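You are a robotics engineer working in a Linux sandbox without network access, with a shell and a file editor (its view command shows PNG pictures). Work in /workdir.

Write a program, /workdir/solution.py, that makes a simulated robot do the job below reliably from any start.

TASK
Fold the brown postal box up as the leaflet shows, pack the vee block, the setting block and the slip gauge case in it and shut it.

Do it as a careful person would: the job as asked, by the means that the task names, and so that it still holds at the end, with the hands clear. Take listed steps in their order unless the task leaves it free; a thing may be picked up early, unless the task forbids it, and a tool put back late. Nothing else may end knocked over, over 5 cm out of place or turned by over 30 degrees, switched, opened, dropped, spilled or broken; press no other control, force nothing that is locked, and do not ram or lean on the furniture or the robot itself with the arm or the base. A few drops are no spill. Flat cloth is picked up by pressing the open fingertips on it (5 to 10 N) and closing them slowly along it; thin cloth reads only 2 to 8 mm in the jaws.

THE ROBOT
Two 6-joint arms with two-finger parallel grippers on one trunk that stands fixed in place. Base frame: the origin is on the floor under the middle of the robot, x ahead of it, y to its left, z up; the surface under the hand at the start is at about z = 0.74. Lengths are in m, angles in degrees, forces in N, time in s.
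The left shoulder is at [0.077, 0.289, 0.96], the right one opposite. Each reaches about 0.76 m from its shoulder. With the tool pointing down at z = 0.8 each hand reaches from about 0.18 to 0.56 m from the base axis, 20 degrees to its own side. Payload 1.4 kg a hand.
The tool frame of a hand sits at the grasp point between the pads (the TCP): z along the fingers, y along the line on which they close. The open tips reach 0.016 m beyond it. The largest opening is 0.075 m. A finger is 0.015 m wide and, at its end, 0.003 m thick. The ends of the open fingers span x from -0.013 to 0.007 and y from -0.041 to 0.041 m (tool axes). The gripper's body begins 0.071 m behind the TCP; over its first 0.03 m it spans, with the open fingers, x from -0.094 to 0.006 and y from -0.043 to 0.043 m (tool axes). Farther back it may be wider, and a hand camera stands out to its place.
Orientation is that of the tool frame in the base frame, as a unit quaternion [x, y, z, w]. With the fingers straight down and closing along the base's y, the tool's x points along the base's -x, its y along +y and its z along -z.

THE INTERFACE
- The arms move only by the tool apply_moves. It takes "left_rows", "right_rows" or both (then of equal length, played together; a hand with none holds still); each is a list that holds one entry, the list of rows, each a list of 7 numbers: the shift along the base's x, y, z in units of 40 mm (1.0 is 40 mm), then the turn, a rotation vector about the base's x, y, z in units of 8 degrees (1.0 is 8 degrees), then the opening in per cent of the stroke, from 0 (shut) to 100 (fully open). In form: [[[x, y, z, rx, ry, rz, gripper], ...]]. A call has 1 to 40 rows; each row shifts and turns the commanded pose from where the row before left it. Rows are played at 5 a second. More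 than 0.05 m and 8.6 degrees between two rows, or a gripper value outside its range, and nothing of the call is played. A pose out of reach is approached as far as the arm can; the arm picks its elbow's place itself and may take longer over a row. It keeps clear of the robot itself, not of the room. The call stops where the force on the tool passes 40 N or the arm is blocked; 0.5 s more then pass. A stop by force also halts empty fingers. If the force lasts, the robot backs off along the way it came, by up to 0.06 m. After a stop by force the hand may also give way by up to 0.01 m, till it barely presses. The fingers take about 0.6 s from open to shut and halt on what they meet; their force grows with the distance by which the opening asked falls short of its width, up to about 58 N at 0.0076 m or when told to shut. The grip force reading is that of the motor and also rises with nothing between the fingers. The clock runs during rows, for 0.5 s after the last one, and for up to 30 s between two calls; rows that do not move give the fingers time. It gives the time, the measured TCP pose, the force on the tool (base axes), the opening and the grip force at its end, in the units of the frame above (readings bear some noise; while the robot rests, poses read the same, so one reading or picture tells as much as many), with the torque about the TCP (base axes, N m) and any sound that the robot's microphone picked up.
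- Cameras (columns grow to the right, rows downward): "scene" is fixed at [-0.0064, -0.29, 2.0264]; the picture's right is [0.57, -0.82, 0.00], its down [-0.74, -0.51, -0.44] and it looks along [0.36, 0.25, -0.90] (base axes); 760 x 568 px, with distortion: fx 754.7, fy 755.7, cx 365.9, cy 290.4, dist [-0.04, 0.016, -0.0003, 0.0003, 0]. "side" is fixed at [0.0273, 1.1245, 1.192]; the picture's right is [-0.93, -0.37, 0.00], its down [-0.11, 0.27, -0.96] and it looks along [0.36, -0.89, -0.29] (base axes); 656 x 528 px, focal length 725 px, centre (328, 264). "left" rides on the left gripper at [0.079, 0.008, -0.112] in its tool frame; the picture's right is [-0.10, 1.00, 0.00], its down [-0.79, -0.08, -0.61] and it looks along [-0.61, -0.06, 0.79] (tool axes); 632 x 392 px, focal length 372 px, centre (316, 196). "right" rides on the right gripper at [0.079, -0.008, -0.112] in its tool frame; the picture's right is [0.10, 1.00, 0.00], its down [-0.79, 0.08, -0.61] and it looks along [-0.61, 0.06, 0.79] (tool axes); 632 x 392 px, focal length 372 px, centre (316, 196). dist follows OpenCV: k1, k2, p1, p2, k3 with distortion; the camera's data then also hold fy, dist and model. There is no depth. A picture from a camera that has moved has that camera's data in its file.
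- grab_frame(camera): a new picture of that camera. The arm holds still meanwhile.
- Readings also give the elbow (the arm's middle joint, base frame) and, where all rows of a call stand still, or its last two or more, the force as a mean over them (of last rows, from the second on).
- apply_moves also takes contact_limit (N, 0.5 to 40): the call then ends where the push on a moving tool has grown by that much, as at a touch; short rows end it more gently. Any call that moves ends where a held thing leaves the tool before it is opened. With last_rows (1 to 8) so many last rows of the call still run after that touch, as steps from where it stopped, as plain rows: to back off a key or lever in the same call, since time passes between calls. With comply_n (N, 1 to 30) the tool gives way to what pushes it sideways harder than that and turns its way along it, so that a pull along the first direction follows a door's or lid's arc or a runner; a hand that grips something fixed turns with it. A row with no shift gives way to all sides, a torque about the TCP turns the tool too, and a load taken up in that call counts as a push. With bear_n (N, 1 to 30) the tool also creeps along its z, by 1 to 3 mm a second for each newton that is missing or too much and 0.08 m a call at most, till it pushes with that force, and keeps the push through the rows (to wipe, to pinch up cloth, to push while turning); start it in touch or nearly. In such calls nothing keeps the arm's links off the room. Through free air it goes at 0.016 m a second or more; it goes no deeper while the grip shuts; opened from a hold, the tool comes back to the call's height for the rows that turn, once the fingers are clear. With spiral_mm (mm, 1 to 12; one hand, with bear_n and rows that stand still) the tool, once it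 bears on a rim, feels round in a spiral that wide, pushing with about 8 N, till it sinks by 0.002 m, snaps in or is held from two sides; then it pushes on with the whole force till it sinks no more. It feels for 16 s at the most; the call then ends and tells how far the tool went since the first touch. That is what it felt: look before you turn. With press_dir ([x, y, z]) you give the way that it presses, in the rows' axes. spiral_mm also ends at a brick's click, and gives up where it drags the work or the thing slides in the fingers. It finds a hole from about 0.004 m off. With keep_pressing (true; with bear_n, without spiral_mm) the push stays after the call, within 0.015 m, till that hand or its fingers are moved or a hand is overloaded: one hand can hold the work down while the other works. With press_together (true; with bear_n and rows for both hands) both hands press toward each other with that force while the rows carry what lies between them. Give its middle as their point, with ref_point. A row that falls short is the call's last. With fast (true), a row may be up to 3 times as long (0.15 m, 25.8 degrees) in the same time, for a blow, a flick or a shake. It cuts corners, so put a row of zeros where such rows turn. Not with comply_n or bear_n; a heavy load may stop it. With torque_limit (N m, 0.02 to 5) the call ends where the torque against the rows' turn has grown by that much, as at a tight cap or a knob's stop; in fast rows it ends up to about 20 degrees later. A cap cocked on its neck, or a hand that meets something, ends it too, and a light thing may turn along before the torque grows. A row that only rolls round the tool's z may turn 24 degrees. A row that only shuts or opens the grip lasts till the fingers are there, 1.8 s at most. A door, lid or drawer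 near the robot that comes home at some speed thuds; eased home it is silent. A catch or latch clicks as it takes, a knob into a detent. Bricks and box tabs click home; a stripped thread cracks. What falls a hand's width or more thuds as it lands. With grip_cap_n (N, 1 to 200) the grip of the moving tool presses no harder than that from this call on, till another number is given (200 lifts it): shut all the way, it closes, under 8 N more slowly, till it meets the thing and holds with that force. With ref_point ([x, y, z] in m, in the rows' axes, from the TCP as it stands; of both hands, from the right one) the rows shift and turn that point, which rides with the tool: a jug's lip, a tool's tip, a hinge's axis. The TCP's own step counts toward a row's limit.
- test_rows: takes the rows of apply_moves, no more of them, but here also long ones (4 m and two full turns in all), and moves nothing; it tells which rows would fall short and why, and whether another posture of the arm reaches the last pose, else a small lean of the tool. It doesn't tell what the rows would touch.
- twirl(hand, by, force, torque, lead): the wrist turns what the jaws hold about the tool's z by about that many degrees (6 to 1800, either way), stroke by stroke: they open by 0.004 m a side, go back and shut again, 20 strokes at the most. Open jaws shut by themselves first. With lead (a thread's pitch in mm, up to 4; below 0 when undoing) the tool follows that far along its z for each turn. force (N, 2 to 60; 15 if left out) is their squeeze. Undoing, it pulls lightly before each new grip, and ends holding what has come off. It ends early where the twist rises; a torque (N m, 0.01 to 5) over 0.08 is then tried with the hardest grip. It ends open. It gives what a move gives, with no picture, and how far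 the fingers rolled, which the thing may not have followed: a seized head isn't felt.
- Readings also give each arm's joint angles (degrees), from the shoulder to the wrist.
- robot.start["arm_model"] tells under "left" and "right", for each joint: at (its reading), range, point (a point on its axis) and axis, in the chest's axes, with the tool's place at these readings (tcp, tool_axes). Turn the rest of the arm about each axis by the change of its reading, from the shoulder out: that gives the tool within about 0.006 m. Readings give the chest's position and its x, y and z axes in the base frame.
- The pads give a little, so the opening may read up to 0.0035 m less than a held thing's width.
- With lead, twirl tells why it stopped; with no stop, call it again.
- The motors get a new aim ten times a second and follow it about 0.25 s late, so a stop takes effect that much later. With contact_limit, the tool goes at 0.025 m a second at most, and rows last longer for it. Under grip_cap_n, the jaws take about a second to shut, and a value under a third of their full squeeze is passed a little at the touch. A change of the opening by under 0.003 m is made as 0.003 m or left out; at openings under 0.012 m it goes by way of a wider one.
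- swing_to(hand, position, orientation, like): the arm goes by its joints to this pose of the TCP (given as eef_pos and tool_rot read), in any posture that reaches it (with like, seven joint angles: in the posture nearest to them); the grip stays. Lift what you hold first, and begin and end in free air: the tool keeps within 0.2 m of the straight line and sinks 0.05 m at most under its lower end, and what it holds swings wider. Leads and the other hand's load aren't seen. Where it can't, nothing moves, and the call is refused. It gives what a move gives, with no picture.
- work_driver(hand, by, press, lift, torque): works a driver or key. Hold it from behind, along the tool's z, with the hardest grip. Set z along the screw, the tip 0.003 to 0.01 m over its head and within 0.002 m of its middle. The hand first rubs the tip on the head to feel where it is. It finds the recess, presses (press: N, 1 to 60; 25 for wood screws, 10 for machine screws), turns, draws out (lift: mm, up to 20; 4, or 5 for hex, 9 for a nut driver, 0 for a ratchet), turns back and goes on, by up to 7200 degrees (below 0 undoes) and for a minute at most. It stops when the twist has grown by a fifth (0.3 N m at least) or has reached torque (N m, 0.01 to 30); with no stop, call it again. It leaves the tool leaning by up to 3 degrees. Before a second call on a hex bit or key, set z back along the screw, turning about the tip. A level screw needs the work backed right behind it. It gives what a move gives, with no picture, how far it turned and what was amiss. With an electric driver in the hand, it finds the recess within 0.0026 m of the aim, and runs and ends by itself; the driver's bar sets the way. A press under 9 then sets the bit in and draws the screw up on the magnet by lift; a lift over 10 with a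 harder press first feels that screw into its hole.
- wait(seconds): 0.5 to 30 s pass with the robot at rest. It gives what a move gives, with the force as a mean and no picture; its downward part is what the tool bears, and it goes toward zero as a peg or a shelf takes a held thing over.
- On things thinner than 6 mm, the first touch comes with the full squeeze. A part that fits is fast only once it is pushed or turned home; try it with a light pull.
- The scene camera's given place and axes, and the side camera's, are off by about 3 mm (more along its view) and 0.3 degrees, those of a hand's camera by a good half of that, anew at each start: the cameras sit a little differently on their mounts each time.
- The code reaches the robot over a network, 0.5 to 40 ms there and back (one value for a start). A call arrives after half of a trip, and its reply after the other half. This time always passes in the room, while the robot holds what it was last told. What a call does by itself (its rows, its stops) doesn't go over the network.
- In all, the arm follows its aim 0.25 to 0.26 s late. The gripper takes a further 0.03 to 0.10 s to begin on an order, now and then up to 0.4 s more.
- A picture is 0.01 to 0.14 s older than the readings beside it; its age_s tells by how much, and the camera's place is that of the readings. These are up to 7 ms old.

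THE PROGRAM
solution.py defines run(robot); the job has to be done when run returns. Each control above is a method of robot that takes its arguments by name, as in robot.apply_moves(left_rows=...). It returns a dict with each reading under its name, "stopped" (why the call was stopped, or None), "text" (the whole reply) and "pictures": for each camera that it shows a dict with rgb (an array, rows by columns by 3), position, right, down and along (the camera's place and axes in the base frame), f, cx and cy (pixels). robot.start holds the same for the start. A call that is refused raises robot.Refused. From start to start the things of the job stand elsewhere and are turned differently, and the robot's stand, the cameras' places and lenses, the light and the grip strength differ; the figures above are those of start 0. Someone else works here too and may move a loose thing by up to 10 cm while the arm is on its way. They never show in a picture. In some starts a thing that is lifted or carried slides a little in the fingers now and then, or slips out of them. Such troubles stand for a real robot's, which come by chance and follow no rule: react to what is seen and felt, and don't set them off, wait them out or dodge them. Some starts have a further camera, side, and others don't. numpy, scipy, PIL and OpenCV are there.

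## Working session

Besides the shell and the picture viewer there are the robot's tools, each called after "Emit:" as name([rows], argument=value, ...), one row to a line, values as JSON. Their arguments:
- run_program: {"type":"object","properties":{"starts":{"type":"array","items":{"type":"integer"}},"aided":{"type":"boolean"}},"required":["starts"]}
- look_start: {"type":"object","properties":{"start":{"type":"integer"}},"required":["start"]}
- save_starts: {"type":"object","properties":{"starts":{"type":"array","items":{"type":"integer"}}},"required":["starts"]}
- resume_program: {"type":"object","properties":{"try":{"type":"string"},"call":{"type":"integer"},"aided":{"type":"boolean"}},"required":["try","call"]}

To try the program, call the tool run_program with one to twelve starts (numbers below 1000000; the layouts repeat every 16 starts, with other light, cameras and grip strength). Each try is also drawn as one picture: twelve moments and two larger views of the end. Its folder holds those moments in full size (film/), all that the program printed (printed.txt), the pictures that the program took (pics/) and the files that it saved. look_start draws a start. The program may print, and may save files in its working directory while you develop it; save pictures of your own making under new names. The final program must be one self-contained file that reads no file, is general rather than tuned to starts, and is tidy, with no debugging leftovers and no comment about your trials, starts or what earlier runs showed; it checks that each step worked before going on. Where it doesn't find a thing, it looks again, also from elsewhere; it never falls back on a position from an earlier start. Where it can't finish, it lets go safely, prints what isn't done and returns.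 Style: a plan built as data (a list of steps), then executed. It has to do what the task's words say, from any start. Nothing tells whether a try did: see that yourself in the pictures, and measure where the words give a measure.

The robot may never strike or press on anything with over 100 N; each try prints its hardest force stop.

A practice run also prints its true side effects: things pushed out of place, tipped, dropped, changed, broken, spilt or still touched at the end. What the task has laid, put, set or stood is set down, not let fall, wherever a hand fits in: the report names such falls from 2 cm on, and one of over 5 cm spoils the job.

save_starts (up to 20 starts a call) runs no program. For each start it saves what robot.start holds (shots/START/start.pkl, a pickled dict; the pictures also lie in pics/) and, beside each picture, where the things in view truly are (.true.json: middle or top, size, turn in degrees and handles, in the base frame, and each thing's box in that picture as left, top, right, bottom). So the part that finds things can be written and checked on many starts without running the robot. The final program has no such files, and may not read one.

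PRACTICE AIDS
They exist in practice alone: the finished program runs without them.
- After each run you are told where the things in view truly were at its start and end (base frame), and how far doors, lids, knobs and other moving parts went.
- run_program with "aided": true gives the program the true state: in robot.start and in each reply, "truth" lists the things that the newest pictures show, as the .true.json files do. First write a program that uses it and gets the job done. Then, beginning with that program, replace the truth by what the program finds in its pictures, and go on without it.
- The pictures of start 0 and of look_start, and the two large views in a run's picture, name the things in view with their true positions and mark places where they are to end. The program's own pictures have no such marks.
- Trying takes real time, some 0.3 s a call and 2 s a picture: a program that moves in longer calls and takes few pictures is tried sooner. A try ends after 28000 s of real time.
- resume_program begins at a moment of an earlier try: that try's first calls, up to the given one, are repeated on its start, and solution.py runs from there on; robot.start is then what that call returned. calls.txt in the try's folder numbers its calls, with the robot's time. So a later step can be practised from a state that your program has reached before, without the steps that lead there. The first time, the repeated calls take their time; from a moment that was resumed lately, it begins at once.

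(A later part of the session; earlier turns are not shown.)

```bash
cd /workdir && cat dev/core.py dev/model.py
```

```text
import math
from itertools import product
from typing import NamedTuple

import cv2
import numpy as np
from scipy.sparse.csgraph import dijkstra
from scipy.spatial.distance import cdist
from scipy.spatial.transform import Rotation
from scipy.ndimage import map_coordinates

HANDS = ('left', 'right')
TABLE_Z = 0.74
CARD = 0.003
TIP = 0.016
STROKE = 0.075
UP = np.array([0.0, 0.0, 1.0])
DOWN = np.diag([-1.0, 1.0, -1.0])
rad, deg = np.radians, np.degrees


def spin(vector):
    angle = math.hypot(*vector) + 1e-12
    K = cross_matrix(vector) / angle
    return np.eye(3) + math.sin(angle) * K + (1 - math.cos(angle)) * K @ K


def unspin(R):
    return Rotation.from_matrix(R).as_rotvec()


def about(axis, degrees):
    return spin(np.array(axis, float) * rad(degrees))


def Rx(d): return about((1, 0, 0), d)
def Ry(d): return about((0, 1, 0), d)
def Rz(d): return about((0, 0, 1), d)


def unit(v):
    v = np.asarray(v, float)
    return v / np.maximum(np.linalg.norm(v, axis=-1, keepdims=True), 1e-12)


def wrap(a):
    return (a + np.pi) % (2 * np.pi) - np.pi


def orthonormal(R):
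    u, _, vt = np.linalg.svd(R)
    return u @ vt


def cross_matrix(a):
    return np.array([[0, -a[2], a[1]], [a[2], 0, -a[0]], [-a[1], a[0], 0]])


def other(hand):
    return HANDS[1 - HANDS.index(hand)]


class Trouble(Exception):
    """A step did not work."""


class Chain:
    """Kinematics of one arm."""

    def __init__(self, model, chest):
        self.used = [i for i, r in enumerate(model['range']) if r[1] > r[0]]
        self.q0 = rad(np.array(model['at'])[self.used])
        self.limits = rad(np.array(model['range'])[self.used])
        self.points = np.array(model['point'])[self.used] + chest
        self.axes = unit(np.array(model['axis'])[self.used])
        self.p0 = np.array(model['tcp']) + chest
        self.R0 = orthonormal(np.array(model['tool_axes']).T)
        self.K = np.array([cross_matrix(a) for a in self.axes])
        self.KK = self.K @ self.K
        a, b = self.axes[4], self.axes[5]
        s = np.linalg.lstsq(np.c_[a, -b], self.points[5] - self.points[4], rcond=None)[0]
        wrist = self.points[5] + s[1] * b
        self.wrist = self.R0.T @ (wrist - self.p0)
        self.foot = self.points[0] * [1, 1, 0]
        side = unit(self.axes[1] * [1, 1, 0])
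        out = np.cross(side, UP)
        flat = lambda p: complex((p - self.foot) @ out, p[2])
        self.shoulder = flat(self.points[1])
        self.links = np.diff([flat(p) for p in (*self.points[1:4], wrist)])
        self.azimuth0 = np.arctan2(out[1], out[0])
        self.bend0 = np.arcsin(self.R0[:, 2] @ side)
        along = unit(self.R0[:, 2] - side * (self.R0[:, 2] @ side))
        self.pitch0 = np.arctan2(along[2], along @ out)
        hinge = np.cross(along, side)
        self.roll0 = np.arctan2(hinge @ self.R0[:, 1], hinge @ self.R0[:, 0])
        self.signs = np.sign([self.axes[0, 2], -1, -self.axes[2] @ side, -self.axes[3] @ side,
                              self.axes[4] @ hinge, -self.axes[5] @ self.R0[:, 2]])

    def forward(self, q):
        """Tool place and axes, and each joint's point and axis, for rows of joint angles."""
        q = np.asarray(q, float)
        R = np.broadcast_to(np.eye(3), q.shape[:-1] + (3, 3))
        t = np.zeros(q.shape[:-1] + (3,))
        points, axes = [], []
        for i in range(6):
            points.append(R @ self.points[i] + t)
            axes.append(R @ self.axes[i])
            d = (q[..., i] - self.q0[i])[..., None, None]
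            R = R @ (np.eye(3) + np.sin(d) * self.K[i] + (1 - np.cos(d)) * self.KK[i])
            t = points[-1] - R @ self.points[i]
        return R @ self.p0 + t, R @ self.R0, np.stack(points, -2), np.stack(axes, -2)

    def inverse(self, p, R):
        """Elbow-up joint angles for rows of poses, and how far each lies beyond the arm's length."""
        wrist = p + R @ self.wrist
        azimuth = np.arctan2(wrist[..., 1] - self.foot[1], wrist[..., 0] - self.foot[0])
        out = np.stack([np.cos(azimuth), np.sin(azimuth), 0 * azimuth], -1)
        side = np.cross(UP, out)
        z = R[..., :, 2]
        lean = np.clip((z * side).sum(-1), -1, 1)
        along = unit(z - side * lean[..., None])
        pitch = wrap(np.arctan2(along[..., 2], (along * out).sum(-1)) - self.pitch0)
        hinge = np.cross(along, side)
        roll = np.arctan2((hinge * R[..., :, 1]).sum(-1), (hinge * R[..., :, 0]).sum(-1))
        span = (((wrist - self.foot) * out).sum(-1) + 1j * wrist[..., 2]
                - self.links[2] * np.exp(1j * pitch) - self.shoulder)
        a, b = np.abs(self.links[:2])
        d = np.clip(np.abs(span), abs(a - b) + 1e-4, a + b - 1e-6)
        upper = np.angle(span) + np.arccos((a * a + d * d - b * b) / (2 * a * d))
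        fore = np.angle(span) - np.arccos((b * b + d * d - a * a) / (2 * b * d))
        upper, fore = wrap(upper - np.angle(self.links[0])), wrap(fore - np.angle(self.links[1]))
        change = np.stack([azimuth - self.azimuth0, upper, fore - upper, pitch - fore,
                           np.arcsin(lean) - self.bend0, roll - self.roll0], -1)
        middle = self.limits.mean(1)
        return middle + wrap(self.q0 + self.signs * change - middle), np.abs(span) - d
from core import *


def mirrored(half):
    return half + [(-u, v) for u, v in half[::-1]]


def flipped(points):
    return [(-u, v) for u, v in points[::-1]]


# The blank in mm, as it lies flat: u runs across it, v towards the lid. name: (parent, crease, outline)
PANELS = {
    'base': (None, None, mirrored([(81.5, -71.5), (81.5, 71.5)])),
    'front': ('base', ((81.5, -71.5), (-81.5, -71.5)), mirrored([(81.5, -109.7), (81.5, -71.5)])),
    'top': ('front', ((79, -109.7), (-79, -109.7)), mirrored([(79, -116.4), (79, -109.7)])),
    'inner': ('top', ((79, -116.4), (-79, -116.4)),
              mirrored([(28, -152), (30, -155), (60, -155), (62, -152), (77, -152), (79, -116.4)])),
    'back': ('base', ((-81.5, 71.5), (81.5, 71.5)), mirrored([(81.5, 71.5), (81.5, 109.5)])),
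    'lid': ('back', ((-77, 109.5), (77, 109.5)), mirrored([(77, 109.5), (77, 114), (77, 238), (77, 242.8)])),
    'flap': ('lid', ((-72, 242.8), (72, 242.8)), mirrored([(72, 242.8), (61, 273)])),
}
for _name, _parent, _crease, _outline in (
        ('side', 'base', [(81.5, 68.1), (81.5, -68.1)], [(81.5, -68.1), (119.7, -68.1), (119.7, 68.1), (81.5, 68.1)]),
        ('front ear', 'side+', [(118, -68.1), (84.5, -68.1)],
         [(84.5, -68.1), (84.5, -117), (108, -117), (118, -97), (118, -68.1)]),
        ('back ear', 'side+', [(84.5, 68.1), (118, 68.1)],
         [(84.5, 68.1), (118, 68.1), (118, 96), (109, 115.3), (84.5, 115.3)]),
        ('wing', 'lid', [(77, 238), (77, 114)],
         [(77, 114), (85, 119), (95, 129), (102, 139), (107, 150), (107, 226), (77, 238)])):
    PANELS[_name + '+'] = (_parent, _crease, _outline)
    PANELS[_name + '-'] = (_parent.replace('+', '-'), flipped(_crease), flipped(_outline))
SLOTS = [[(27, -62.8), (63, -62.8), (63, -66.8), (27, -66.8)], [(-63, -62.8), (-27, -62.8), (-27, -66.8), (-63, -66.8)]]
CREASES = [name for name in PANELS if name != 'base']
NAMES = list(PANELS)


def on_blank(points):
    points = np.array(points, float) / 1000
    return np.concatenate([points, np.full(points.shape[:-1] + (1,), CARD / 2)], -1)


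HINGES = {name: (on_blank(PANELS[name][1]).mean(0), unit(np.diff(on_blank(PANELS[name][1]), axis=0)[0]))
          for name in CREASES}


def panel_frame(name, angles):
    """A panel's turn and shift from the flat blank, in the box's frame."""
    if name == 'base':
        return np.eye(3), np.zeros(3)
    middle, way = HINGES[name]
    turn = about(way, angles.get(name, 0.0))
    R, t = panel_frame(PANELS[name][0], angles)
    return R @ turn, R @ (middle - turn @ middle) + t


def fold(angles):
    return {name: panel_frame(name, angles) for name in NAMES}


def carries(crease, name):
    while name is not None and name != crease:
        name = PANELS[name][0]
    return name is not None


def edge_samples(step=0.004):
    """Points along all edges: place, direction, panel, and the crease they lie on (0 for a cut edge)."""
    rows = []
    for i, name in enumerate(NAMES):
        loops = [PANELS[name][2]] + (SLOTS if name == 'base' else [])
        for loop in map(on_blank, loops):
            for a, b in zip(loop, np.roll(loop, -1, 0)):
                length = np.linalg.norm(b - a)
                if length < 0.0038:
                    continue
                n = max(1, round(length / step))
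                for p in a + (b - a) * ((np.arange(n) + 0.5) / n)[:, None]:
                    on = 0
                    for k, other in enumerate(NAMES[1:], 1):
                        if name in (other, PANELS[other][0]):
                            c, d = on_blank(PANELS[other][1])
                            s = np.clip((p - c) @ (d - c) / ((d - c) @ (d - c)), 0, 1)
                            if np.linalg.norm(c + s * (d - c) - p) < 0.0006:
                                on = k
                    if on in (0, i):
                        rows.append((p, (b - a) / length, i, on))
    return [np.array(column) for column in zip(*rows)]


EDGE_POINT, EDGE_WAY, EDGE_PANEL, EDGE_CREASE = edge_samples()
CARRIES = np.array([[carries(crease, name) for crease in CREASES] for name in NAMES])
HULLS = [cv2.convexHull(on_blank(PANELS[name][2])[:, :2].astype(np.float32))[:, 0].astype(float) for name in NAMES]


def inside(hull, points):
    """How far points lie inside a convex outline (below zero outside)."""
    ways = unit(np.roll(hull, -1, 0) - hull)
    d = points[..., None, :] - hull
    return (ways[:, 0] * d[..., 1] - ways[:, 1] * d[..., 0]).min(-1)


def first_panel(placed, eye, rays):
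    """For rays from the eye (box frame): how many ray lengths away the first panel is, and which it is."""
    nearest, which = np.full(len(rays), np.inf), np.full(len(rays), -1)
    for i, name in enumerate(NAMES):
        R, t = placed[name]
        origin, d = R.T @ (eye - t), rays @ R
        with np.errstate(divide='ignore', invalid='ignore'):
            s = (CARD / 2 + np.sign(origin[2] - CARD / 2) * CARD / 2 - origin[2]) / d[:, 2]
            hit = (s > 0) & (s < nearest) & (inside(HULLS[i], origin[:2] + s[:, None] * d[:, :2]) > 0)
        nearest[hit], which[hit] = s[hit], i
    return nearest, which
```

```bash
cd /workdir && cat dev/vision.py dev/shape.py
```

```text
from model import *


class View:
    """One picture with its lens, its colours measured against the table's green, and where it was taken from."""

    def __init__(self, name, picture, q=None, opening=None, cast=None):
        self.name, self.q, self.opening = name, q, opening
        self.rgb = picture['rgb']
        self.R = orthonormal(np.array([picture['right'], picture['down'], picture['along']]).T)
        self.t = np.array(picture['position'], float)
        self.given = (self.R, self.t)
        self.f = np.array([picture['f'], picture.get('fy', picture['f'])])
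        self.c = np.array([picture['cx'], picture['cy']])
        self.dist = np.array(picture['dist'], float) if picture.get('dist') is not None else np.zeros(5)
        self.size = np.array(self.rgb.shape[1::-1])
        sharp = cv2.GaussianBlur(self.rgb.astype(np.float32), (0, 0), 0.7) + 4
        soft = cv2.GaussianBlur(self.rgb.astype(np.float32), (0, 0), 1.1) + 4
        self.red = np.log(sharp[..., 0])
        self.light = np.log(sharp.mean(-1))
        warm, yellow = np.log(soft[..., 0] / soft[..., 1]), np.log(soft[..., 1] / soft[..., 2])
        self.cast = self.table_colour(warm, yellow, soft[..., 1] > 35, cast)
        self.warm, self.yellow = warm - self.cast[0], yellow - self.cast[1]
        self.card = (np.clip((self.warm - 0.22) / 0.08, 0, 1) * np.clip((0.52 - self.warm) / 0.06, 0, 1)
                     * np.clip((self.yellow + 0.02) / 0.06, 0, 1))
        self.table = np.clip((0.13 - self.warm) / 0.06, 0, 1) * np.clip((self.yellow + 0.14) / 0.05, 0, 1)

    @staticmethod
    def table_colour(warm, yellow, lit, earlier):
        green = lit & (yellow - 1.6 * warm > 0.3) & (warm < 0.02)
        if earlier is not None and green.sum() < 3000:
            return earlier
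        if green.sum() < 200:
            return np.array([-0.15, 0.2])
        return np.array([np.median(warm[green]), np.median(yellow[green])])

    def project(self, points):
        d = (np.asarray(points) - self.t) @ self.R
        depth = np.maximum(d[..., 2], 1e-3)
        x, y = d[..., 0] / depth, d[..., 1] / depth
        k1, k2, p1, p2, k3 = self.dist
        r2 = np.minimum(x * x + y * y, 1.5)
        k = 1 + r2 * (k1 + r2 * (k2 + r2 * k3))
        return np.stack([x * k + 2 * p1 * x * y + p2 * (r2 + 2 * x * x),
                         y * k + p1 * (r2 + 2 * y * y) + 2 * p2 * x * y], -1) * self.f + self.c

    def rays(self, pixels):
        lens = np.array([[self.f[0], 0, self.c[0]], [0, self.f[1], self.c[1]], [0, 0, 1]])
        xy = cv2.undistortPoints(np.array(pixels, float).reshape(-1, 1, 2), lens, self.dist)[:, 0]
        return np.c_[xy, np.ones(len(xy))] @ self.R.T

    def holds(self, pixels, margin=2):
        return ((pixels >= margin) & (pixels <= self.size - 1 - margin)).all(-1)

    @staticmethod
    def sample(image, pixels):
        return map_coordinates(image, [pixels[..., 1], pixels[..., 0]], order=1, mode='nearest')


# The outline of a finger as its camera sees it, in mm: tool x, distance out from its pad, tool z.
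FINGER = np.array([[5.5, 22.6, -48.5], [5.5, 19.7, -41.5], [5.5, 16, -32.5], [5.5, 11.7, -22.5], [5.5, 6.9, -9.5],
                   [5.5, 5.1, 1.5], [5.5, 2.7, 14.5], [5.5, 0, 14.5], [-5.3, 0, 14.5], [-10.7, 0, 8.5],
                   [-17.8, 0, 0.5], [-25.5, 0, -11.5], [-33.6, 0, -23.5]]) / 1000

SLACK = rad([0.1, 0.1, 0.12, 0.25, 0.25, 0.4])


class World:
    """What is known of the arms' errors, the cameras' errors and the box, with its uncertainty."""

    def __init__(self, chains):
        self.chains = chains
        spreads = {'box': [1.0, 1.0, 3.0], 'creases': rad([0.3] * len(CREASES)), 'play': np.ones(6)}
        for name in ('scene', 'side'):
            spreads[name] = [0.004, 0.004, 0.008, *rad([0.35] * 3)]
        for hand in HANDS:
            spreads[hand] = [0.0012, 0.0012, 0.002, *rad([0.15] * 3)]
            spreads[hand + ' joints'] = rad([1.0, 0.8, 1.2, 2.5, 2.0, 2.5])
            spreads[hand + ' slack'] = SLACK
            spreads[hand + ' foot'] = [0.011, 0.011, 0.003, 0.01, 0.01, 0.001]
        ends = np.cumsum([len(s) for s in spreads.values()])
        self.at = {name: slice(end - len(s), end) for (name, s), end in zip(spreads.items(), ends)}
        self.x = np.zeros(ends[-1])
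        self.P = np.diag(np.concatenate(list(spreads.values())) ** 2)

    def reset(self, index, value, spread):
        self.x[index] = value
        self.P[index, :] = 0
        self.P[:, index] = 0
        self.P[index, index] = np.diag(np.square(spread)) if isinstance(index, slice) else spread ** 2

    def loosen(self, shift, turn):
        i = self.at['box']
        self.P[i, i] += np.diag([shift, shift, rad(turn)]) ** 2

    def expect(self, **creases):
        for name, (angle, spread) in creases.items():
            self.reset(self.at['creases'].start + CREASES.index(name), rad(angle), rad(spread))

    def angles(self):
        return dict(zip(CREASES, deg(self.x[self.at['creases']])))

    def box(self, x=None):
        u, v, yaw = (self.x if x is None else x)[self.at['box']]
        return Rz(deg(yaw)), np.array([u, v, TABLE_Z])

    def joint_error(self, hand):
        return self.x[self.at[hand + ' joints']] + self.x[self.at[hand + ' slack']]

    def foot(self, hand):
        """The turn and shift by which a whole arm stands off its place."""
        error, shoulder = self.x[self.at[hand + ' foot']], self.chains[hand].points[1]
        return spin(error[3:]), shoulder + error[:3] - spin(error[3:]) @ shoulder

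    def arm(self, hand, q):
        """Where the tool and the joints truly are at these readings."""
        p, R, points, axes = self.chains[hand].forward(q + self.joint_error(hand))
        turn, shift = self.foot(hand)
        return p @ turn.T + shift, turn @ R, points @ turn.T + shift, axes @ turn.T

    def aim(self, view):
        """Put the view's camera where it truly is; return how its shift and turn against the box follow the state."""
        R, t = view.given
        J = np.zeros((6, len(self.x)))
        mount = self.x[self.at[view.name]] + self.x[self.at['play']]
        if view.name in HANDS:
            p0, R0 = self.chains[view.name].forward(view.q)[:2]
            p1, R1, points, axes = self.arm(view.name, view.q)
            R, t = R1 @ R0.T @ R, p1 + R1 @ R0.T @ (t - p0)
            J[:, self.at[view.name + ' joints']] = np.vstack([np.cross(axes, t - points).T, axes.T])
            J[:, self.at[view.name + ' slack']] = J[:, self.at[view.name + ' joints']]
            J[:, self.at[view.name + ' foot']] = np.block([[np.eye(3), -cross_matrix(t - points[1])], [0 * R, np.eye(3)]])
        J[:, self.at[view.name]] = J[:, self.at['play']] = np.kron(np.eye(2), R)
        view.R, view.t = R @ spin(mount[3:]), t + R @ mount[:3]
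        i = self.at['box'].start
        J[0, i] = J[1, i + 1] = J[5, i + 2] = -1
        J[:3, i + 2] = -np.cross(UP, view.t - self.box()[1])
        return J

    def fit_mount(self, view):
        """Learn from the outline of the open fingers how a hand's camera sits."""
        p, R = self.chains[view.name].forward(view.q)[:2]
        parts = (np.arange(3)[:, None, None] + 0.5) / 3
        outlines = [((FINGER + [0, STROKE / 2, 0]) * [1, s, 1]) @ R.T + p for s in (-1, 1)]
        points = np.concatenate([(o[:-1] + np.diff(o, axis=0) * parts).reshape(-1, 3) for o in outlines])
        ways = np.concatenate([np.tile(unit(np.diff(o, axis=0)), (3, 1)) for o in outlines])

        def seen(mount, points):
            view.R, view.t = view.given[0] @ spin(mount[3:]), view.given[1] + view.given[0] @ mount[:3]
            return view.project(points)

        at = self.at[view.name]
        mount, prior = np.zeros(6), np.linalg.inv(self.P[at, at])
        layers = np.exp(view.light) / np.exp(view.light).mean(), 2 * view.warm
        for reach in (14, 10, 7, 5, 4, 3, 3):
            pixels = seen(mount, points)
            normal = unit(seen(mount, points + 0.001 * ways) - pixels)[:, ::-1] * [1, -1]
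            H = np.stack([((seen(mount + 1e-5 * e, points) - pixels) * normal).sum(1) / 1e-5 for e in np.eye(6)], 1)
            s = np.arange(-reach - 1, reach + 1.1, 0.5)
            line = np.stack([view.sample(layer, pixels[:, None] + s[:, None] * normal[:, None]) for layer in layers], -1)
            offset, strength = peaks(np.linalg.norm(line[:, 4:] - line[:, :-4], axis=-1)
                                     * (1 - 0.3 * (s[2:-2] / reach) ** 2), s[2:-2])
            step, information = robust_step(H[strength > 0.08], offset[strength > 0.08], 0.3 * reach, prior, -mount)
            mount = mount + step
        self.x[at], self.P[at, at] = mount, np.linalg.inv(information)

    def edges(self, view):
        """The box's edges that the view should show."""
        Rb, tb = self.box()
        angles = self.angles()
        placed = fold(angles)
        R = np.array([placed[n][0] for n in NAMES])[EDGE_PANEL]
        t = np.array([placed[n][1] for n in NAMES])[EDGE_PANEL]
        p = np.einsum('nij,nj->ni', R, EDGE_POINT) + t
        way = np.einsum('nij,nj->ni', R, EDGE_WAY)
        face = R[:, :, 2]
        out = np.cross(way, face)
        eye = Rb.T @ (view.t - tb)
        across = unit(np.cross(way, p - eye))
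        across *= np.sign((across * out).sum(1))[:, None]
        p = p + face * np.sign((face * across).sum(1))[:, None] * CARD / 2
        bent = np.array([1e3] + [abs(angles[n]) for n in CREASES])[EDGE_CREASE] > 30
        reach = np.linalg.norm(p - eye, axis=1)
        pixel = (reach / view.f[0])[:, None]
        front, _ = first_panel(placed, eye, p - eye - across * pixel)
        _, behind = first_panel(placed, eye, p - eye + across * pixel * 3)
        points = p @ Rb.T + tb
        pixels = view.project(points)
        keep = bent & ((1 - front) * reach < 0.006) & view.holds(pixels, 3) & ((points - view.t) @ view.R[:, 2] > 0.03)
        keep &= np.abs((unit(p - eye) * way).sum(1)) < 0.95
        tangent = unit(view.project(points + 0.001 * way @ Rb.T) - pixels)
        normal = np.c_[tangent[:, 1], -tangent[:, 0]]
        normal *= np.sign(((view.project(points + 0.001 * across @ Rb.T) - pixels) * normal).sum(1))[:, None]
        hinges = []
        for name in CREASES:
            R, t = placed[name]
            hinges.append((on_blank(PANELS[name][1]) @ R.T + t) @ Rb.T + tb)
        hinges = np.array(hinges)
        swing = np.cross(unit(hinges[:, 1] - hinges[:, 0]), points[keep, None] - hinges[:, 0])
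        swing *= CARRIES[EDGE_PANEL[keep]][..., None]
        return points[keep], pixels[keep], normal[keep], swing, behind[keep] < 0, np.flatnonzero(keep)

    def slopes(self, view, points, normal, swing=None):
        """How points move along picture normals with the state."""
        J = self.aim(view)
        pixels = view.project(points)
        by_point = np.stack([((view.project(points + 1e-4 * e) - pixels) * normal).sum(1) / 1e-4 for e in np.eye(3)], 1)
        H = -np.c_[by_point, np.cross(points - view.t, by_point)] @ J
        if swing is not None:
            H[:, self.at['creases']] = np.einsum('nki,ni->nk', swing, by_point)
        return H

    def fit(self, view):
        """Pull the model's edges onto the picture's and learn from it. Returns how many edges agreed, of how many."""
        self.reset(self.at['play'], 0, [0.0006] * 3 + [0.003] * 3)
        x0, prior = self.x.copy(), np.linalg.inv(self.P)
        P, agreed, seen = self.P, 0, 0
        for shrink in (1, 1, 0.8, 0.6, 0.45, 0.3, 0.2, 0.12, 0.06, 0, 0, 0):
            self.aim(view)
            points, pixels, normal, swing, free, index = self.edges(view)
            if free.sum() < 8:
                break
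            H = self.slopes(view, points, normal, swing)
            reach = np.clip(2.5 * shrink * np.sqrt(np.einsum('ni,ij,nj->n', H, self.P, H)), 3, 60)
            offset, found = outline_offsets(view, pixels, normal, reach)
            found &= free
            seen = free.sum()
            H, offset, reach = H[found], offset[found], reach[found]
            step = np.zeros(len(x0))
            for _ in range(4):
                miss = offset - H @ step
                weight = 1 / (1 + (miss / (0.4 * reach)) ** 2) ** 2 / (0.35 * reach) ** 2
                information = prior + H.T @ (H * weight[:, None])
                step = np.linalg.solve(information, H.T @ (weight * offset) + prior @ (x0 - self.x))
            self.x += step
            P, agreed = np.linalg.inv(information), (np.abs(offset - H @ step) < 1.2).sum()
        self.P = (P + P.T) / 2
        self.aim(view)
        return agreed, seen


def outline_offsets(view, pixels, normal, reach):
    """Along each normal, where card gives way to table."""
    far = int(np.ceil(reach.max())) + 4
    s = np.arange(-far, far + 0.1, 0.5)
    line = pixels[:, None] + s[:, None] * normal[:, None]
    card, table, red = (view.sample(image, line) for image in (view.card, view.table, view.red))
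    s, middle = s[8:-8], slice(8, -8)
    shifted = lambda a, k: a[:, 8 + k:a.shape[1] - 8 + k]
    score = (np.maximum(shifted(card, -5), shifted(card, -8)) * np.maximum(shifted(table, 4), shifted(table, 8))
             * (shifted(np.exp(red), -2) - shifted(np.exp(red), 2)) / shifted(np.exp(red), -4))
    score = score * (np.abs(s) <= reach[:, None]) * view.holds(line[:, middle]) * (1 - 0.4 * (s / reach[:, None]) ** 2)
    k = np.clip(score.argmax(1), 1, len(s) - 2)
    a, b, c = (score[np.arange(len(k)), k + d] for d in (-1, 0, 1))
    return s[k] + 0.5 * np.clip(0.5 * (a - c) / np.minimum(a - 2 * b + c, -1e-6), -1, 1), b > 0.08


def peaks(score, s):
    """Where along s each row of scores is highest, and how high."""
    k = np.clip(score.argmax(1), 1, len(s) - 2)
    a, b, c = (score[np.arange(len(k)), k + d] for d in (-1, 0, 1))
    return s[k] + (s[1] - s[0]) * np.clip(0.5 * (a - c) / np.minimum(a - 2 * b + c, -1e-6), -1, 1), b


def robust_step(H, offset, scale, prior, pull):
    """The change of state that explains most of the offsets, and the information that it rests on."""
    step = np.zeros(len(pull))
    for _ in range(5):
        weight = 1 / (1 + ((offset - H @ step) / scale) ** 2) ** 2 / scale ** 2
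        information = prior + H.T @ (H * weight[:, None])
        step = np.linalg.solve(information, H.T @ (weight * offset) + prior @ pull)
    return step, information
from vision import *

# Balls that stand for the hand, in mm: tool x, y, z and radius. A finger's y is counted out from its pad.
FINGER_BALLS = np.array([
    [4, 1.4, 14.5, 1.6], [-3.5, 1.4, 14.5, 1.6], [3, 2.5, 3, 3], [-12, 2.5, 3, 3], [2, 4, -11, 4.5], [-20, 4, -11, 4.5],
    [-1, 7, -26, 7.5], [-16, 7, -26, 7.5], [-31, 7, -28, 7.5], [-4, 13, -46, 12], [-26, 13, -46, 12],
    [-48, 11, -44, 11], [-68, 12, -51, 10], [-86, 12, -55, 10], [-6, 16, -62, 13], [-82, 16, -62, 13]]) / 1000
HAND_BALLS = np.array([
    [-44, 0, -90, 33], [-44, 0, -115, 33], [-44, 0, -140, 35], [-44, 0, -166, 40],
    [-18, 30, -72, 19], [-18, -30, -72, 19], [-70, 30, -72, 19], [-70, -30, -72, 19], [-14, 0, -72, 19],
    [-74, 0, -72, 19], [0, 0, -114, 10], [20, 0, -114, 10], [40, 0, -114, 11], [60, 0, -114, 12],
    [83, 0, -117, 24]]) / 1000
LINK_RADII = np.array([40, 45, 40, 55, 42, 36, 36, 36, 36, 40, 40]) / 1000
RADII = np.r_[FINGER_BALLS[:, 3], FINGER_BALLS[:, 3], HAND_BALLS[:, 3], LINK_RADII]
HAND_COUNT = len(RADII) - len(LINK_RADII)
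BALL_DEPTH = np.r_[TIP - FINGER_BALLS[:, 2], TIP - FINGER_BALLS[:, 2], np.ones(len(HAND_BALLS) + len(LINK_RADII))]
COARSE = (RADII > 0.005) | (BALL_DEPTH < 0.002)
CHEST = np.array([[-0.15, -0.42, 0.75], [0.17, 0.42, 0.825]])


def arm_balls(chain, posture, opening):
    """Centres of balls that cover an arm, for rows of postures: fingers, hand, wrist, links."""
    p, R, points, axes = posture
    spread = np.broadcast_to(opening, p.shape[:-1])[..., None, None] * np.array([0, 0.5, 0])
    finger = FINGER_BALLS[:, :3] + spread
    local = np.concatenate([finger, finger * [1, -1, 1], HAND_BALLS[:, :3] + 0 * spread], -2)
    shoulder, elbow, knuckle = points[..., 1, :], points[..., 2, :], points[..., 3, :]
    wrist = p + R @ chain.wrist
    fore = knuckle - elbow
    crook = np.cross(unit(fore), axes[..., 1, :]) * 0.06
    links = [(wrist + knuckle) / 2, knuckle, wrist + unit(points[..., 4, :] - wrist) * 0.055, elbow]
    links += [elbow + s * fore + (1 - s) * crook for s in (0.2, 0.35, 0.5, 0.65, 0.8)]
    links += [shoulder + s * (elbow - shoulder) for s in (0.4, 0.7)]
    return np.concatenate([p[..., None, :] + local @ np.swapaxes(R, -1, -2), np.stack(links, -2)], -2)


def panel_gaps(placed, centres, names=NAMES):
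    """How far points (box frame) are from the nearest of these panels."""
    gap = np.full(centres.shape[:-1], np.inf)
    for name in names:
        R, t = placed[name]
        local = (centres - t) @ R
        gap = np.minimum(gap, np.hypot(np.maximum(-inside(HULLS[NAMES.index(name)], local[..., :2]), 0),
                                       np.maximum(np.abs(local[..., 2] - CARD / 2) - CARD / 2, 0)))
    return gap


def block_gaps(corners, points):
    return np.linalg.norm(np.maximum(np.maximum(corners[0] - points, points - corners[1]), 0), axis=-1)
```

```bash
cd /workdir && cat dev/motion.py
```

```text
from shape import *

LAG = rad([0.35, 1.1, 0.8, 0.7, 0.75, 0.65])
STIFFNESS = np.array([80.0, 80, 80, 10, 10, 10])
ROOMY = 16


class Key(NamedTuple):
    """A pose on a hand's way: the point between the fingertips, the tool's axes, and how to get there."""
    tip: np.ndarray
    R: np.ndarray
    opening: float
    push: np.ndarray = np.zeros(3)
    twist: np.ndarray = np.zeros(3)
    pace: float = 1.0
    pause: int = 0
    note: str = ''

    def within(self, frame):
        R, t = frame
        return self._replace(tip=R @ self.tip + t, R=R @ self.R, push=R @ self.push, twist=R @ self.twist)

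    def but(self, opening=None, back=0.0, shift=(0, 0, 0), **changes):
        """A plain key near this one; lengths in mm."""
        return Key(self.tip + (np.array(shift) - back * self.R[:, 2]) / 1000, self.R,
                   self.opening if opening is None else opening / 1000, **changes)


def columns(keys, *fields):
    return [np.array([getattr(key, field) for key in keys]) for field in fields]


class Arm:
    def __init__(self, name, start):
        self.name = name
        self.chain = Chain(start['arm_model'][name], np.array(start['chest position']))
        self.read(start)
        self.forget()

    def read(self, reply):
        coarse = rad(np.array(reply[self.name + '_joint angles'])[self.chain.used])
        p, R, points, axes = self.chain.forward(coarse)
        J = np.cross(axes, p - points).T
        miss = np.array(reply[self.name + '_eef_pos']) - p
        self.q = coarse + J.T @ np.linalg.solve(J @ J.T + 0.01 * np.eye(3), miss)
        self.opening = reply[self.name + '_gripper_width']
        self.force = np.array(reply[self.name + '_ft_force'])

    def forget(self):
        """Take the measured pose for the commanded one."""
        self.goal, self.command, self.grip = self.q, self.chain.forward(self.q)[:2], self.opening
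        self.lag, self.key = np.zeros(6), None

    def push(self):
        """The force of the fingertips, from how far the joints have given way."""
        p, R, points, axes = self.chain.forward(self.q)
        give = np.cross(axes, p + TIP * R[:, 2] - points) / STIFFNESS[:, None]
        return np.linalg.lstsq(give, self.goal - self.q, rcond=None)[0]

    def friction(self, q):
        p, R, points, axes = self.chain.forward(q)
        masses = np.vstack([points[2:], p + R @ [-0.04, 0, -0.09]]) - points[1]
        load = [12.5, 7.25, 2.25, 4, 6] @ np.cross(masses, UP) @ axes[1]
        return LAG * [1, 0.55 + abs(load) / 14, 1, 1, 1, 1]

    def row(self, q, opening, longest):
        """The row that brings the joints to q in spite of their friction."""
        self.lag = np.clip(self.lag + (q - self.goal) / rad(0.2), -1, 1) if (q != self.goal).any() else self.lag
        p, R = self.chain.forward(np.clip(q + self.lag * self.friction(q), *(self.chain.limits + [0.02, -0.02]).T))[:2]
        shift, turn = p - self.command[0], deg(unspin(R @ self.command[1].T))
        shift *= min(1, longest * 0.049 / (np.linalg.norm(shift) + 1e-12))
        turn *= min(1, longest * 8.5 / (np.linalg.norm(turn) + 1e-12))
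        self.goal, self.grip = q, opening
        self.command = (self.command[0] + shift, spin(rad(turn)) @ self.command[1])
        return [*(shift / 0.04).tolist(), *(turn / 8).tolist(), float(np.clip(opening / STROKE * 100, 0, 100))]


class Body:
    """Moves the arms to true poses, allowing for the errors of their readings and the softness of their joints."""

    def __init__(self, robot):
        self.robot = robot
        self.arms = {hand: Arm(hand, robot.start) for hand in HANDS}
        self.world = World({hand: arm.chain for hand, arm in self.arms.items()})
        self.casts, self.blocks = {}, {}
        self.reply = robot.start

    def take(self, reply):
        self.reply = reply
        for arm in self.arms.values():
            arm.read(reply)

    def view(self, camera):
        picture = self.robot.grab_frame(camera=camera)
        self.truth = picture.get('truth')
        arm = self.arms.get(camera)
        view = View(camera, picture['pictures'][camera], arm and arm.q, arm and arm.opening, self.casts.get(camera))
        self.casts[camera] = view.cast
        return view

    def key_at(self, hand, q):
        p, R = self.world.arm(hand, q)[:2]
        return Key(p + TIP * R[:, 2], R, self.arms[hand].grip)

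    def measured(self, hand):
        return self.key_at(hand, self.arms[hand].q)

    def wanted(self, hand):
        return self.arms[hand].key or self.key_at(hand, self.arms[hand].goal)

    def readings(self, hand, tip, R):
        """The joint readings at true poses, and how far each lies beyond the arm's length."""
        turn, shift = self.world.foot(hand)
        q, over = self.arms[hand].chain.inverse((tip - TIP * R[..., 2] - shift) @ turn, turn.T @ R)
        return q - self.world.joint_error(hand), over

    def solve(self, hand, tip, R, push=None, twist=None):
        """Joint angles to ask for, and by how many degrees they keep within their ranges."""
        chain = self.arms[hand].chain
        asked, over = self.readings(hand, tip, R)
        if push is not None:
            points, axes = self.world.arm(hand, asked)[2:]
            moments = np.cross(tip[..., None, :] - points, push[..., None, :]) + twist[..., None, :]
            asked = asked + (moments * axes).sum(-1) / STIFFNESS
        margin = deg(np.minimum(asked - chain.limits[:, 0], chain.limits[:, 1] - asked)) - [0, 0, 18, 0, 0, 0]
        return asked, np.where(over > 1e-5, -20 - 1000 * over, margin.min(-1) - 2)

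    def joints(self, hand, keys):
        return self.solve(hand, *columns(keys, 'tip', 'R', 'push', 'twist'))

    def balls(self, hand, q=None, opening=None):
        arm = self.arms[hand]
        q, opening = (arm.q, arm.opening) if q is None else (q, opening)
        return arm_balls(arm.chain, self.world.arm(hand, q), opening)

    def told_balls(self, hand, q, opening):
        """The arm as the robot's own guard against collisions sees it."""
        chain = self.arms[hand].chain
        return arm_balls(chain, chain.forward(q), opening)

    def sweep(self, hand, keys):
        """The balls of an arm at all these keys."""
        return self.balls(hand, self.readings(hand, *columns(keys, 'tip', 'R'))[0], *columns(keys, 'opening'))

    def claim(self, hand, keys=None):
        """The room that an arm takes, now or at these keys."""
        if keys is None:
            return np.stack([self.balls(hand), self.told_balls(hand, self.arms[hand].goal, self.arms[hand].grip)])
        return np.concatenate([self.sweep(hand, keys), self.told_balls(hand, self.joints(hand, keys)[0], *columns(keys, 'opening'))])

    def gaps(self, hand, asked, opening, partner=None, centres=None, box=None, touch=None):
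        """Room to spare, in mm, for each row of joint angles. The fingers may meet the panels in `touch`."""
        told = self.told_balls(hand, asked, opening)
        centres = self.balls(hand, asked, opening) if centres is None else centres
        column = self.arms[hand].chain.foot + [[0, 0, 0.8], [0, 0, 1.0]]
        (Rb, tb), placed = box or (self.world.box(), fold(self.world.angles()))
        far = BALL_DEPTH > (0 if touch is None else 0.05)
        apart, radii = centres[:, far], RADII[far]
        gaps = {'table': apart[..., 2] - radii - TABLE_Z + 0.002,
                'box': panel_gaps(placed, (apart - tb) @ Rb) - radii + 0.004,
                'chest': np.minimum(block_gaps(CHEST, told) - 0.021, block_gaps(CHEST, centres) - 0.005) - RADII,
                'shoulder': (block_gaps(column, told) - RADII)[:, :HAND_COUNT] - 0.075,
                'upper arm': np.linalg.norm(told[:, HAND_COUNT - 1, None] - told[:, -2:], axis=-1) - 0.085}
        if touch is not None:
            near = ~far & (BALL_DEPTH > 0.005)
            others = [name for name in NAMES if name not in touch]
            gaps['fingers'] = 3 * (panel_gaps(placed, (centres[:, near] - tb) @ Rb, others) - RADII[near])
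        for name, (R, t, corners) in self.blocks.items():
            gaps[name] = block_gaps(corners, (centres - t) @ R) - RADII - 0.003
        if partner is not None:
            for name, mine, theirs, spare in zip(('other arm', 'guard'), (centres, told), np.split(partner, 2), (0.008, 0.018)):
                between = cdist(mine[:, COARSE].reshape(-1, 3), theirs[:, COARSE].reshape(-1, 3))
                between = (between - np.tile(RADII[COARSE], len(theirs))).min(1).reshape(len(mine), -1)
                gaps[name] = between - RADII[COARSE] - spare
        return {name: 1000 * gap.min(-1) for name, gap in gaps.items()}

    def play(self, ways, **options):
        """Play rows of (joint angles, opening) for one hand or both."""
        count = max(len(way) for way in ways.values())
        for first in range(0, count, 40):
            rows = {hand + '_rows': [[self.arms[hand].row(*way[min(i, len(way) - 1)], 3 if 'fast' in options else 1)
                                      for i in range(first, min(first + 40, count))]] for hand, way in ways.items()}
            self.take(self.robot.apply_moves(**rows, **options))
            if self.reply['stopped'] or 'out of reach' in self.reply['text']:
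                for hand in ways:
                    self.arms[hand].forget()
                raise Trouble(self.reply['stopped'] or 'a hand fell short')

    def follow(self, paths, **options):
        """Go through lists of keys, with both hands in step if there are two lists."""
        rows = {hand: [self.wanted(hand)] for hand in paths}
        for keys in zip(*paths.values()):
            legs = [(rows[hand][-1], key, unspin(key.R @ rows[hand][-1].R.T)) for hand, key in zip(paths, keys)]
            count = max(math.ceil(max(np.linalg.norm(b.tip - a.tip) / 0.012, deg(np.linalg.norm(turn)) / 5.5,
                                      np.linalg.norm(b.push - a.push) / 3, 0.01) / b.pace) for a, b, turn in legs)
            for hand, (a, b, turn) in zip(paths, legs):
                for s in np.arange(1, count) / count:
                    rows[hand].append(Key(a.tip + s * (b.tip - a.tip), spin(s * turn) @ a.R,
                                          *(x + s * (y - x) for x, y in zip(a[2:5], b[2:5]))))
                rows[hand] += [b] * (1 + max(key.pause for key in keys))
        ways = {}
        for hand, keys in rows.items():
            q, margin = self.joints(hand, keys[1:])
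            if margin.min() < -1:
                raise Trouble(f'out of reach of the {hand} hand')
            ways[hand] = [(angles, key.opening) for angles, key in zip(q, keys[1:])]
        self.play(ways, **options)
        for hand, keys in rows.items():
            self.arms[hand].key = keys[-1]

    def settle(self, hand):
        """Nudge the joints that friction holds off their goals."""
        arm = self.arms[hand]
        for _ in range(2):
            if np.linalg.norm(self.measured(hand).tip - self.key_at(hand, arm.goal).tip) < 0.0015:
                break
            miss = arm.goal - arm.q
            grow = np.where(miss * arm.lag > 0, np.minimum(np.abs(miss) / arm.friction(arm.q), 1), 0)
            arm.lag = np.where(np.abs(miss) > rad(0.12), np.sign(miss) * (1 + grow), 0)
            self.play({hand: [(arm.goal, arm.grip)] * 2})

    def route(self, hand, key):
        """Joint angles at the corners of a free way to the key."""
        arm, partner = self.arms[hand], self.claim(other(hand))
        here, box = self.key_at(hand, arm.goal), (self.world.box(), fold(self.world.angles()))
        opening = max(arm.grip, key.opening)

        def room(q, opening=opening):
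            return np.min(list(self.gaps(hand, q, opening, partner, box=box).values()), axis=0)

        side = 1 if hand == 'left' else -1
        vias = [k.but(back=back, shift=shift) for k in (here, key)
                for back, shift in ((40, (0, 0, 20)), (0, (0, 0, 70)), (0, (-30, 0, 150)), (0, (0, 90 * side, 60)))]
        q, margin = self.joints(hand, [key, *vias, self.home(hand)])
        if margin[0] < -1:
            raise Trouble(f'out of reach of the {hand} hand')
        nodes = np.vstack([arm.goal, q[margin >= -1]])
        chance = np.random.default_rng(0)
        pairs = chance.integers(len(nodes), size=(40, 2))
        nodes = np.vstack([nodes, np.clip(nodes[pairs].mean(1) + chance.normal(0, 0.3, (40, 6)),
                                          *(arm.chain.limits + [0.1, -0.1]).T)])
        ends = room(nodes)
        keep = (ends > ROOMY) | (np.arange(len(nodes)) < 2)
        nodes, ends = nodes[keep], np.minimum(ends[keep] - 2, ROOMY)
        lengths = cdist(nodes, nodes, 'seuclidean', V=[0.3, 0.3, 0.3, 1, 1, 2]) + 0.3
        while True:
            total, before = dijkstra(lengths, indices=1, return_predecessors=True)
            if np.isinf(total[0]):
                raise Trouble(f'no free way for the {hand} hand')
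            chain = [0]
            while chain[-1] != 1:
                chain.append(before[chain[-1]])
            for a, b in zip(chain, chain[1:]):
                s = np.linspace(0, 1, 5 + int(lengths[a, b] * 9))
                need = np.minimum(np.minimum(ends[a] + 25 * s, ends[b] + 25 * (1 - s)), ROOMY)
                if (room(nodes[a] + s[:, None] * (nodes[b] - nodes[a])) < need).any():
                    lengths[a, b] = lengths[b, a] = 0
                    break
            else:
                return nodes[chain]

    def travel(self, hand, key):
        """Go to a key through free air."""
        self.world.reset(self.world.at[hand + ' slack'], 0, SLACK)
        corners, rows = self.route(hand, key), []
        for a, b in zip(corners, corners[1:]):
            p, R = self.arms[hand].chain.forward(np.linspace(a, b, 11))[:2]
            turns = deg(np.linalg.norm(unspin(R[1:] @ R[:-1].transpose(0, 2, 1)), axis=1))
            count = math.ceil(10 * max(np.linalg.norm(np.diff(p, axis=0), axis=1).max() / 0.05, turns.max() / 13)) + 1
            rows += [a + s * (b - a) for s in np.minimum((np.arange(count) + 0.5) / (count - 1 + 1e-9), 1)]
        self.play({hand: [(q, key.opening) for q in rows + rows[-1:]]}, fast=True)
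        self.arms[hand].key = key

    @staticmethod
    def home(hand):
        return Key(np.array([0.32, 0.36 if hand == 'left' else -0.36, 0.94]), DOWN, STROKE)

    def rate(self, hand, keys, partner=None, box=None, touch=()):
        """The least room, in mm or degrees, that a hand has at these keys, by what bounds it."""
        asked, margin = self.joints(hand, keys)
        gaps = self.gaps(hand, asked, np.array([k.opening for k in keys]), partner, self.sweep(hand, keys), box, touch)
        return {'joints': margin.min(), **{name: gap.min() for name, gap in gaps.items()}}

    def choose(self, options, hands=HANDS, frame=None, angles=None, partner=None, touch=()):
        """The best (merit, hand, keys) of several (cost, keys in the box's frame) ways to do one thing."""
        frame = frame or self.world.box()
        box = (frame, fold({**self.world.angles(), **(angles or {})}))
        tips, R = (np.array([[key[i] for key in keys] for _, keys in options]) for i in (0, 1))
        hopes = []
        for hand in hands:
            q, margin = self.solve(hand, tips @ frame[0].T + frame[1], frame[0] @ R)
            whole = np.abs(np.diff(q[..., 5], axis=1)).max(1, initial=0) < 2.2
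            hopes += [(merit(m, cost), hand, cost, keys) for m, (cost, keys) in zip(np.where(whole, margin.min(1), -90), options)]
        best = (-np.inf, None, None)
        for hope, hand, cost, keys in sorted(hopes, key=lambda h: -h[0]):
            if hope <= best[0]:
                break
            worth = merit(min(self.rate(hand, [k.within(frame) for k in keys], partner, box, touch).values()), cost)
            if worth > best[0]:
                best = (worth, hand, keys)
        return best


def merit(room, cost):
    """Above zero where there is room at all."""
    return 100 + min(room, ROOMY) - cost if room > 0 else room
```

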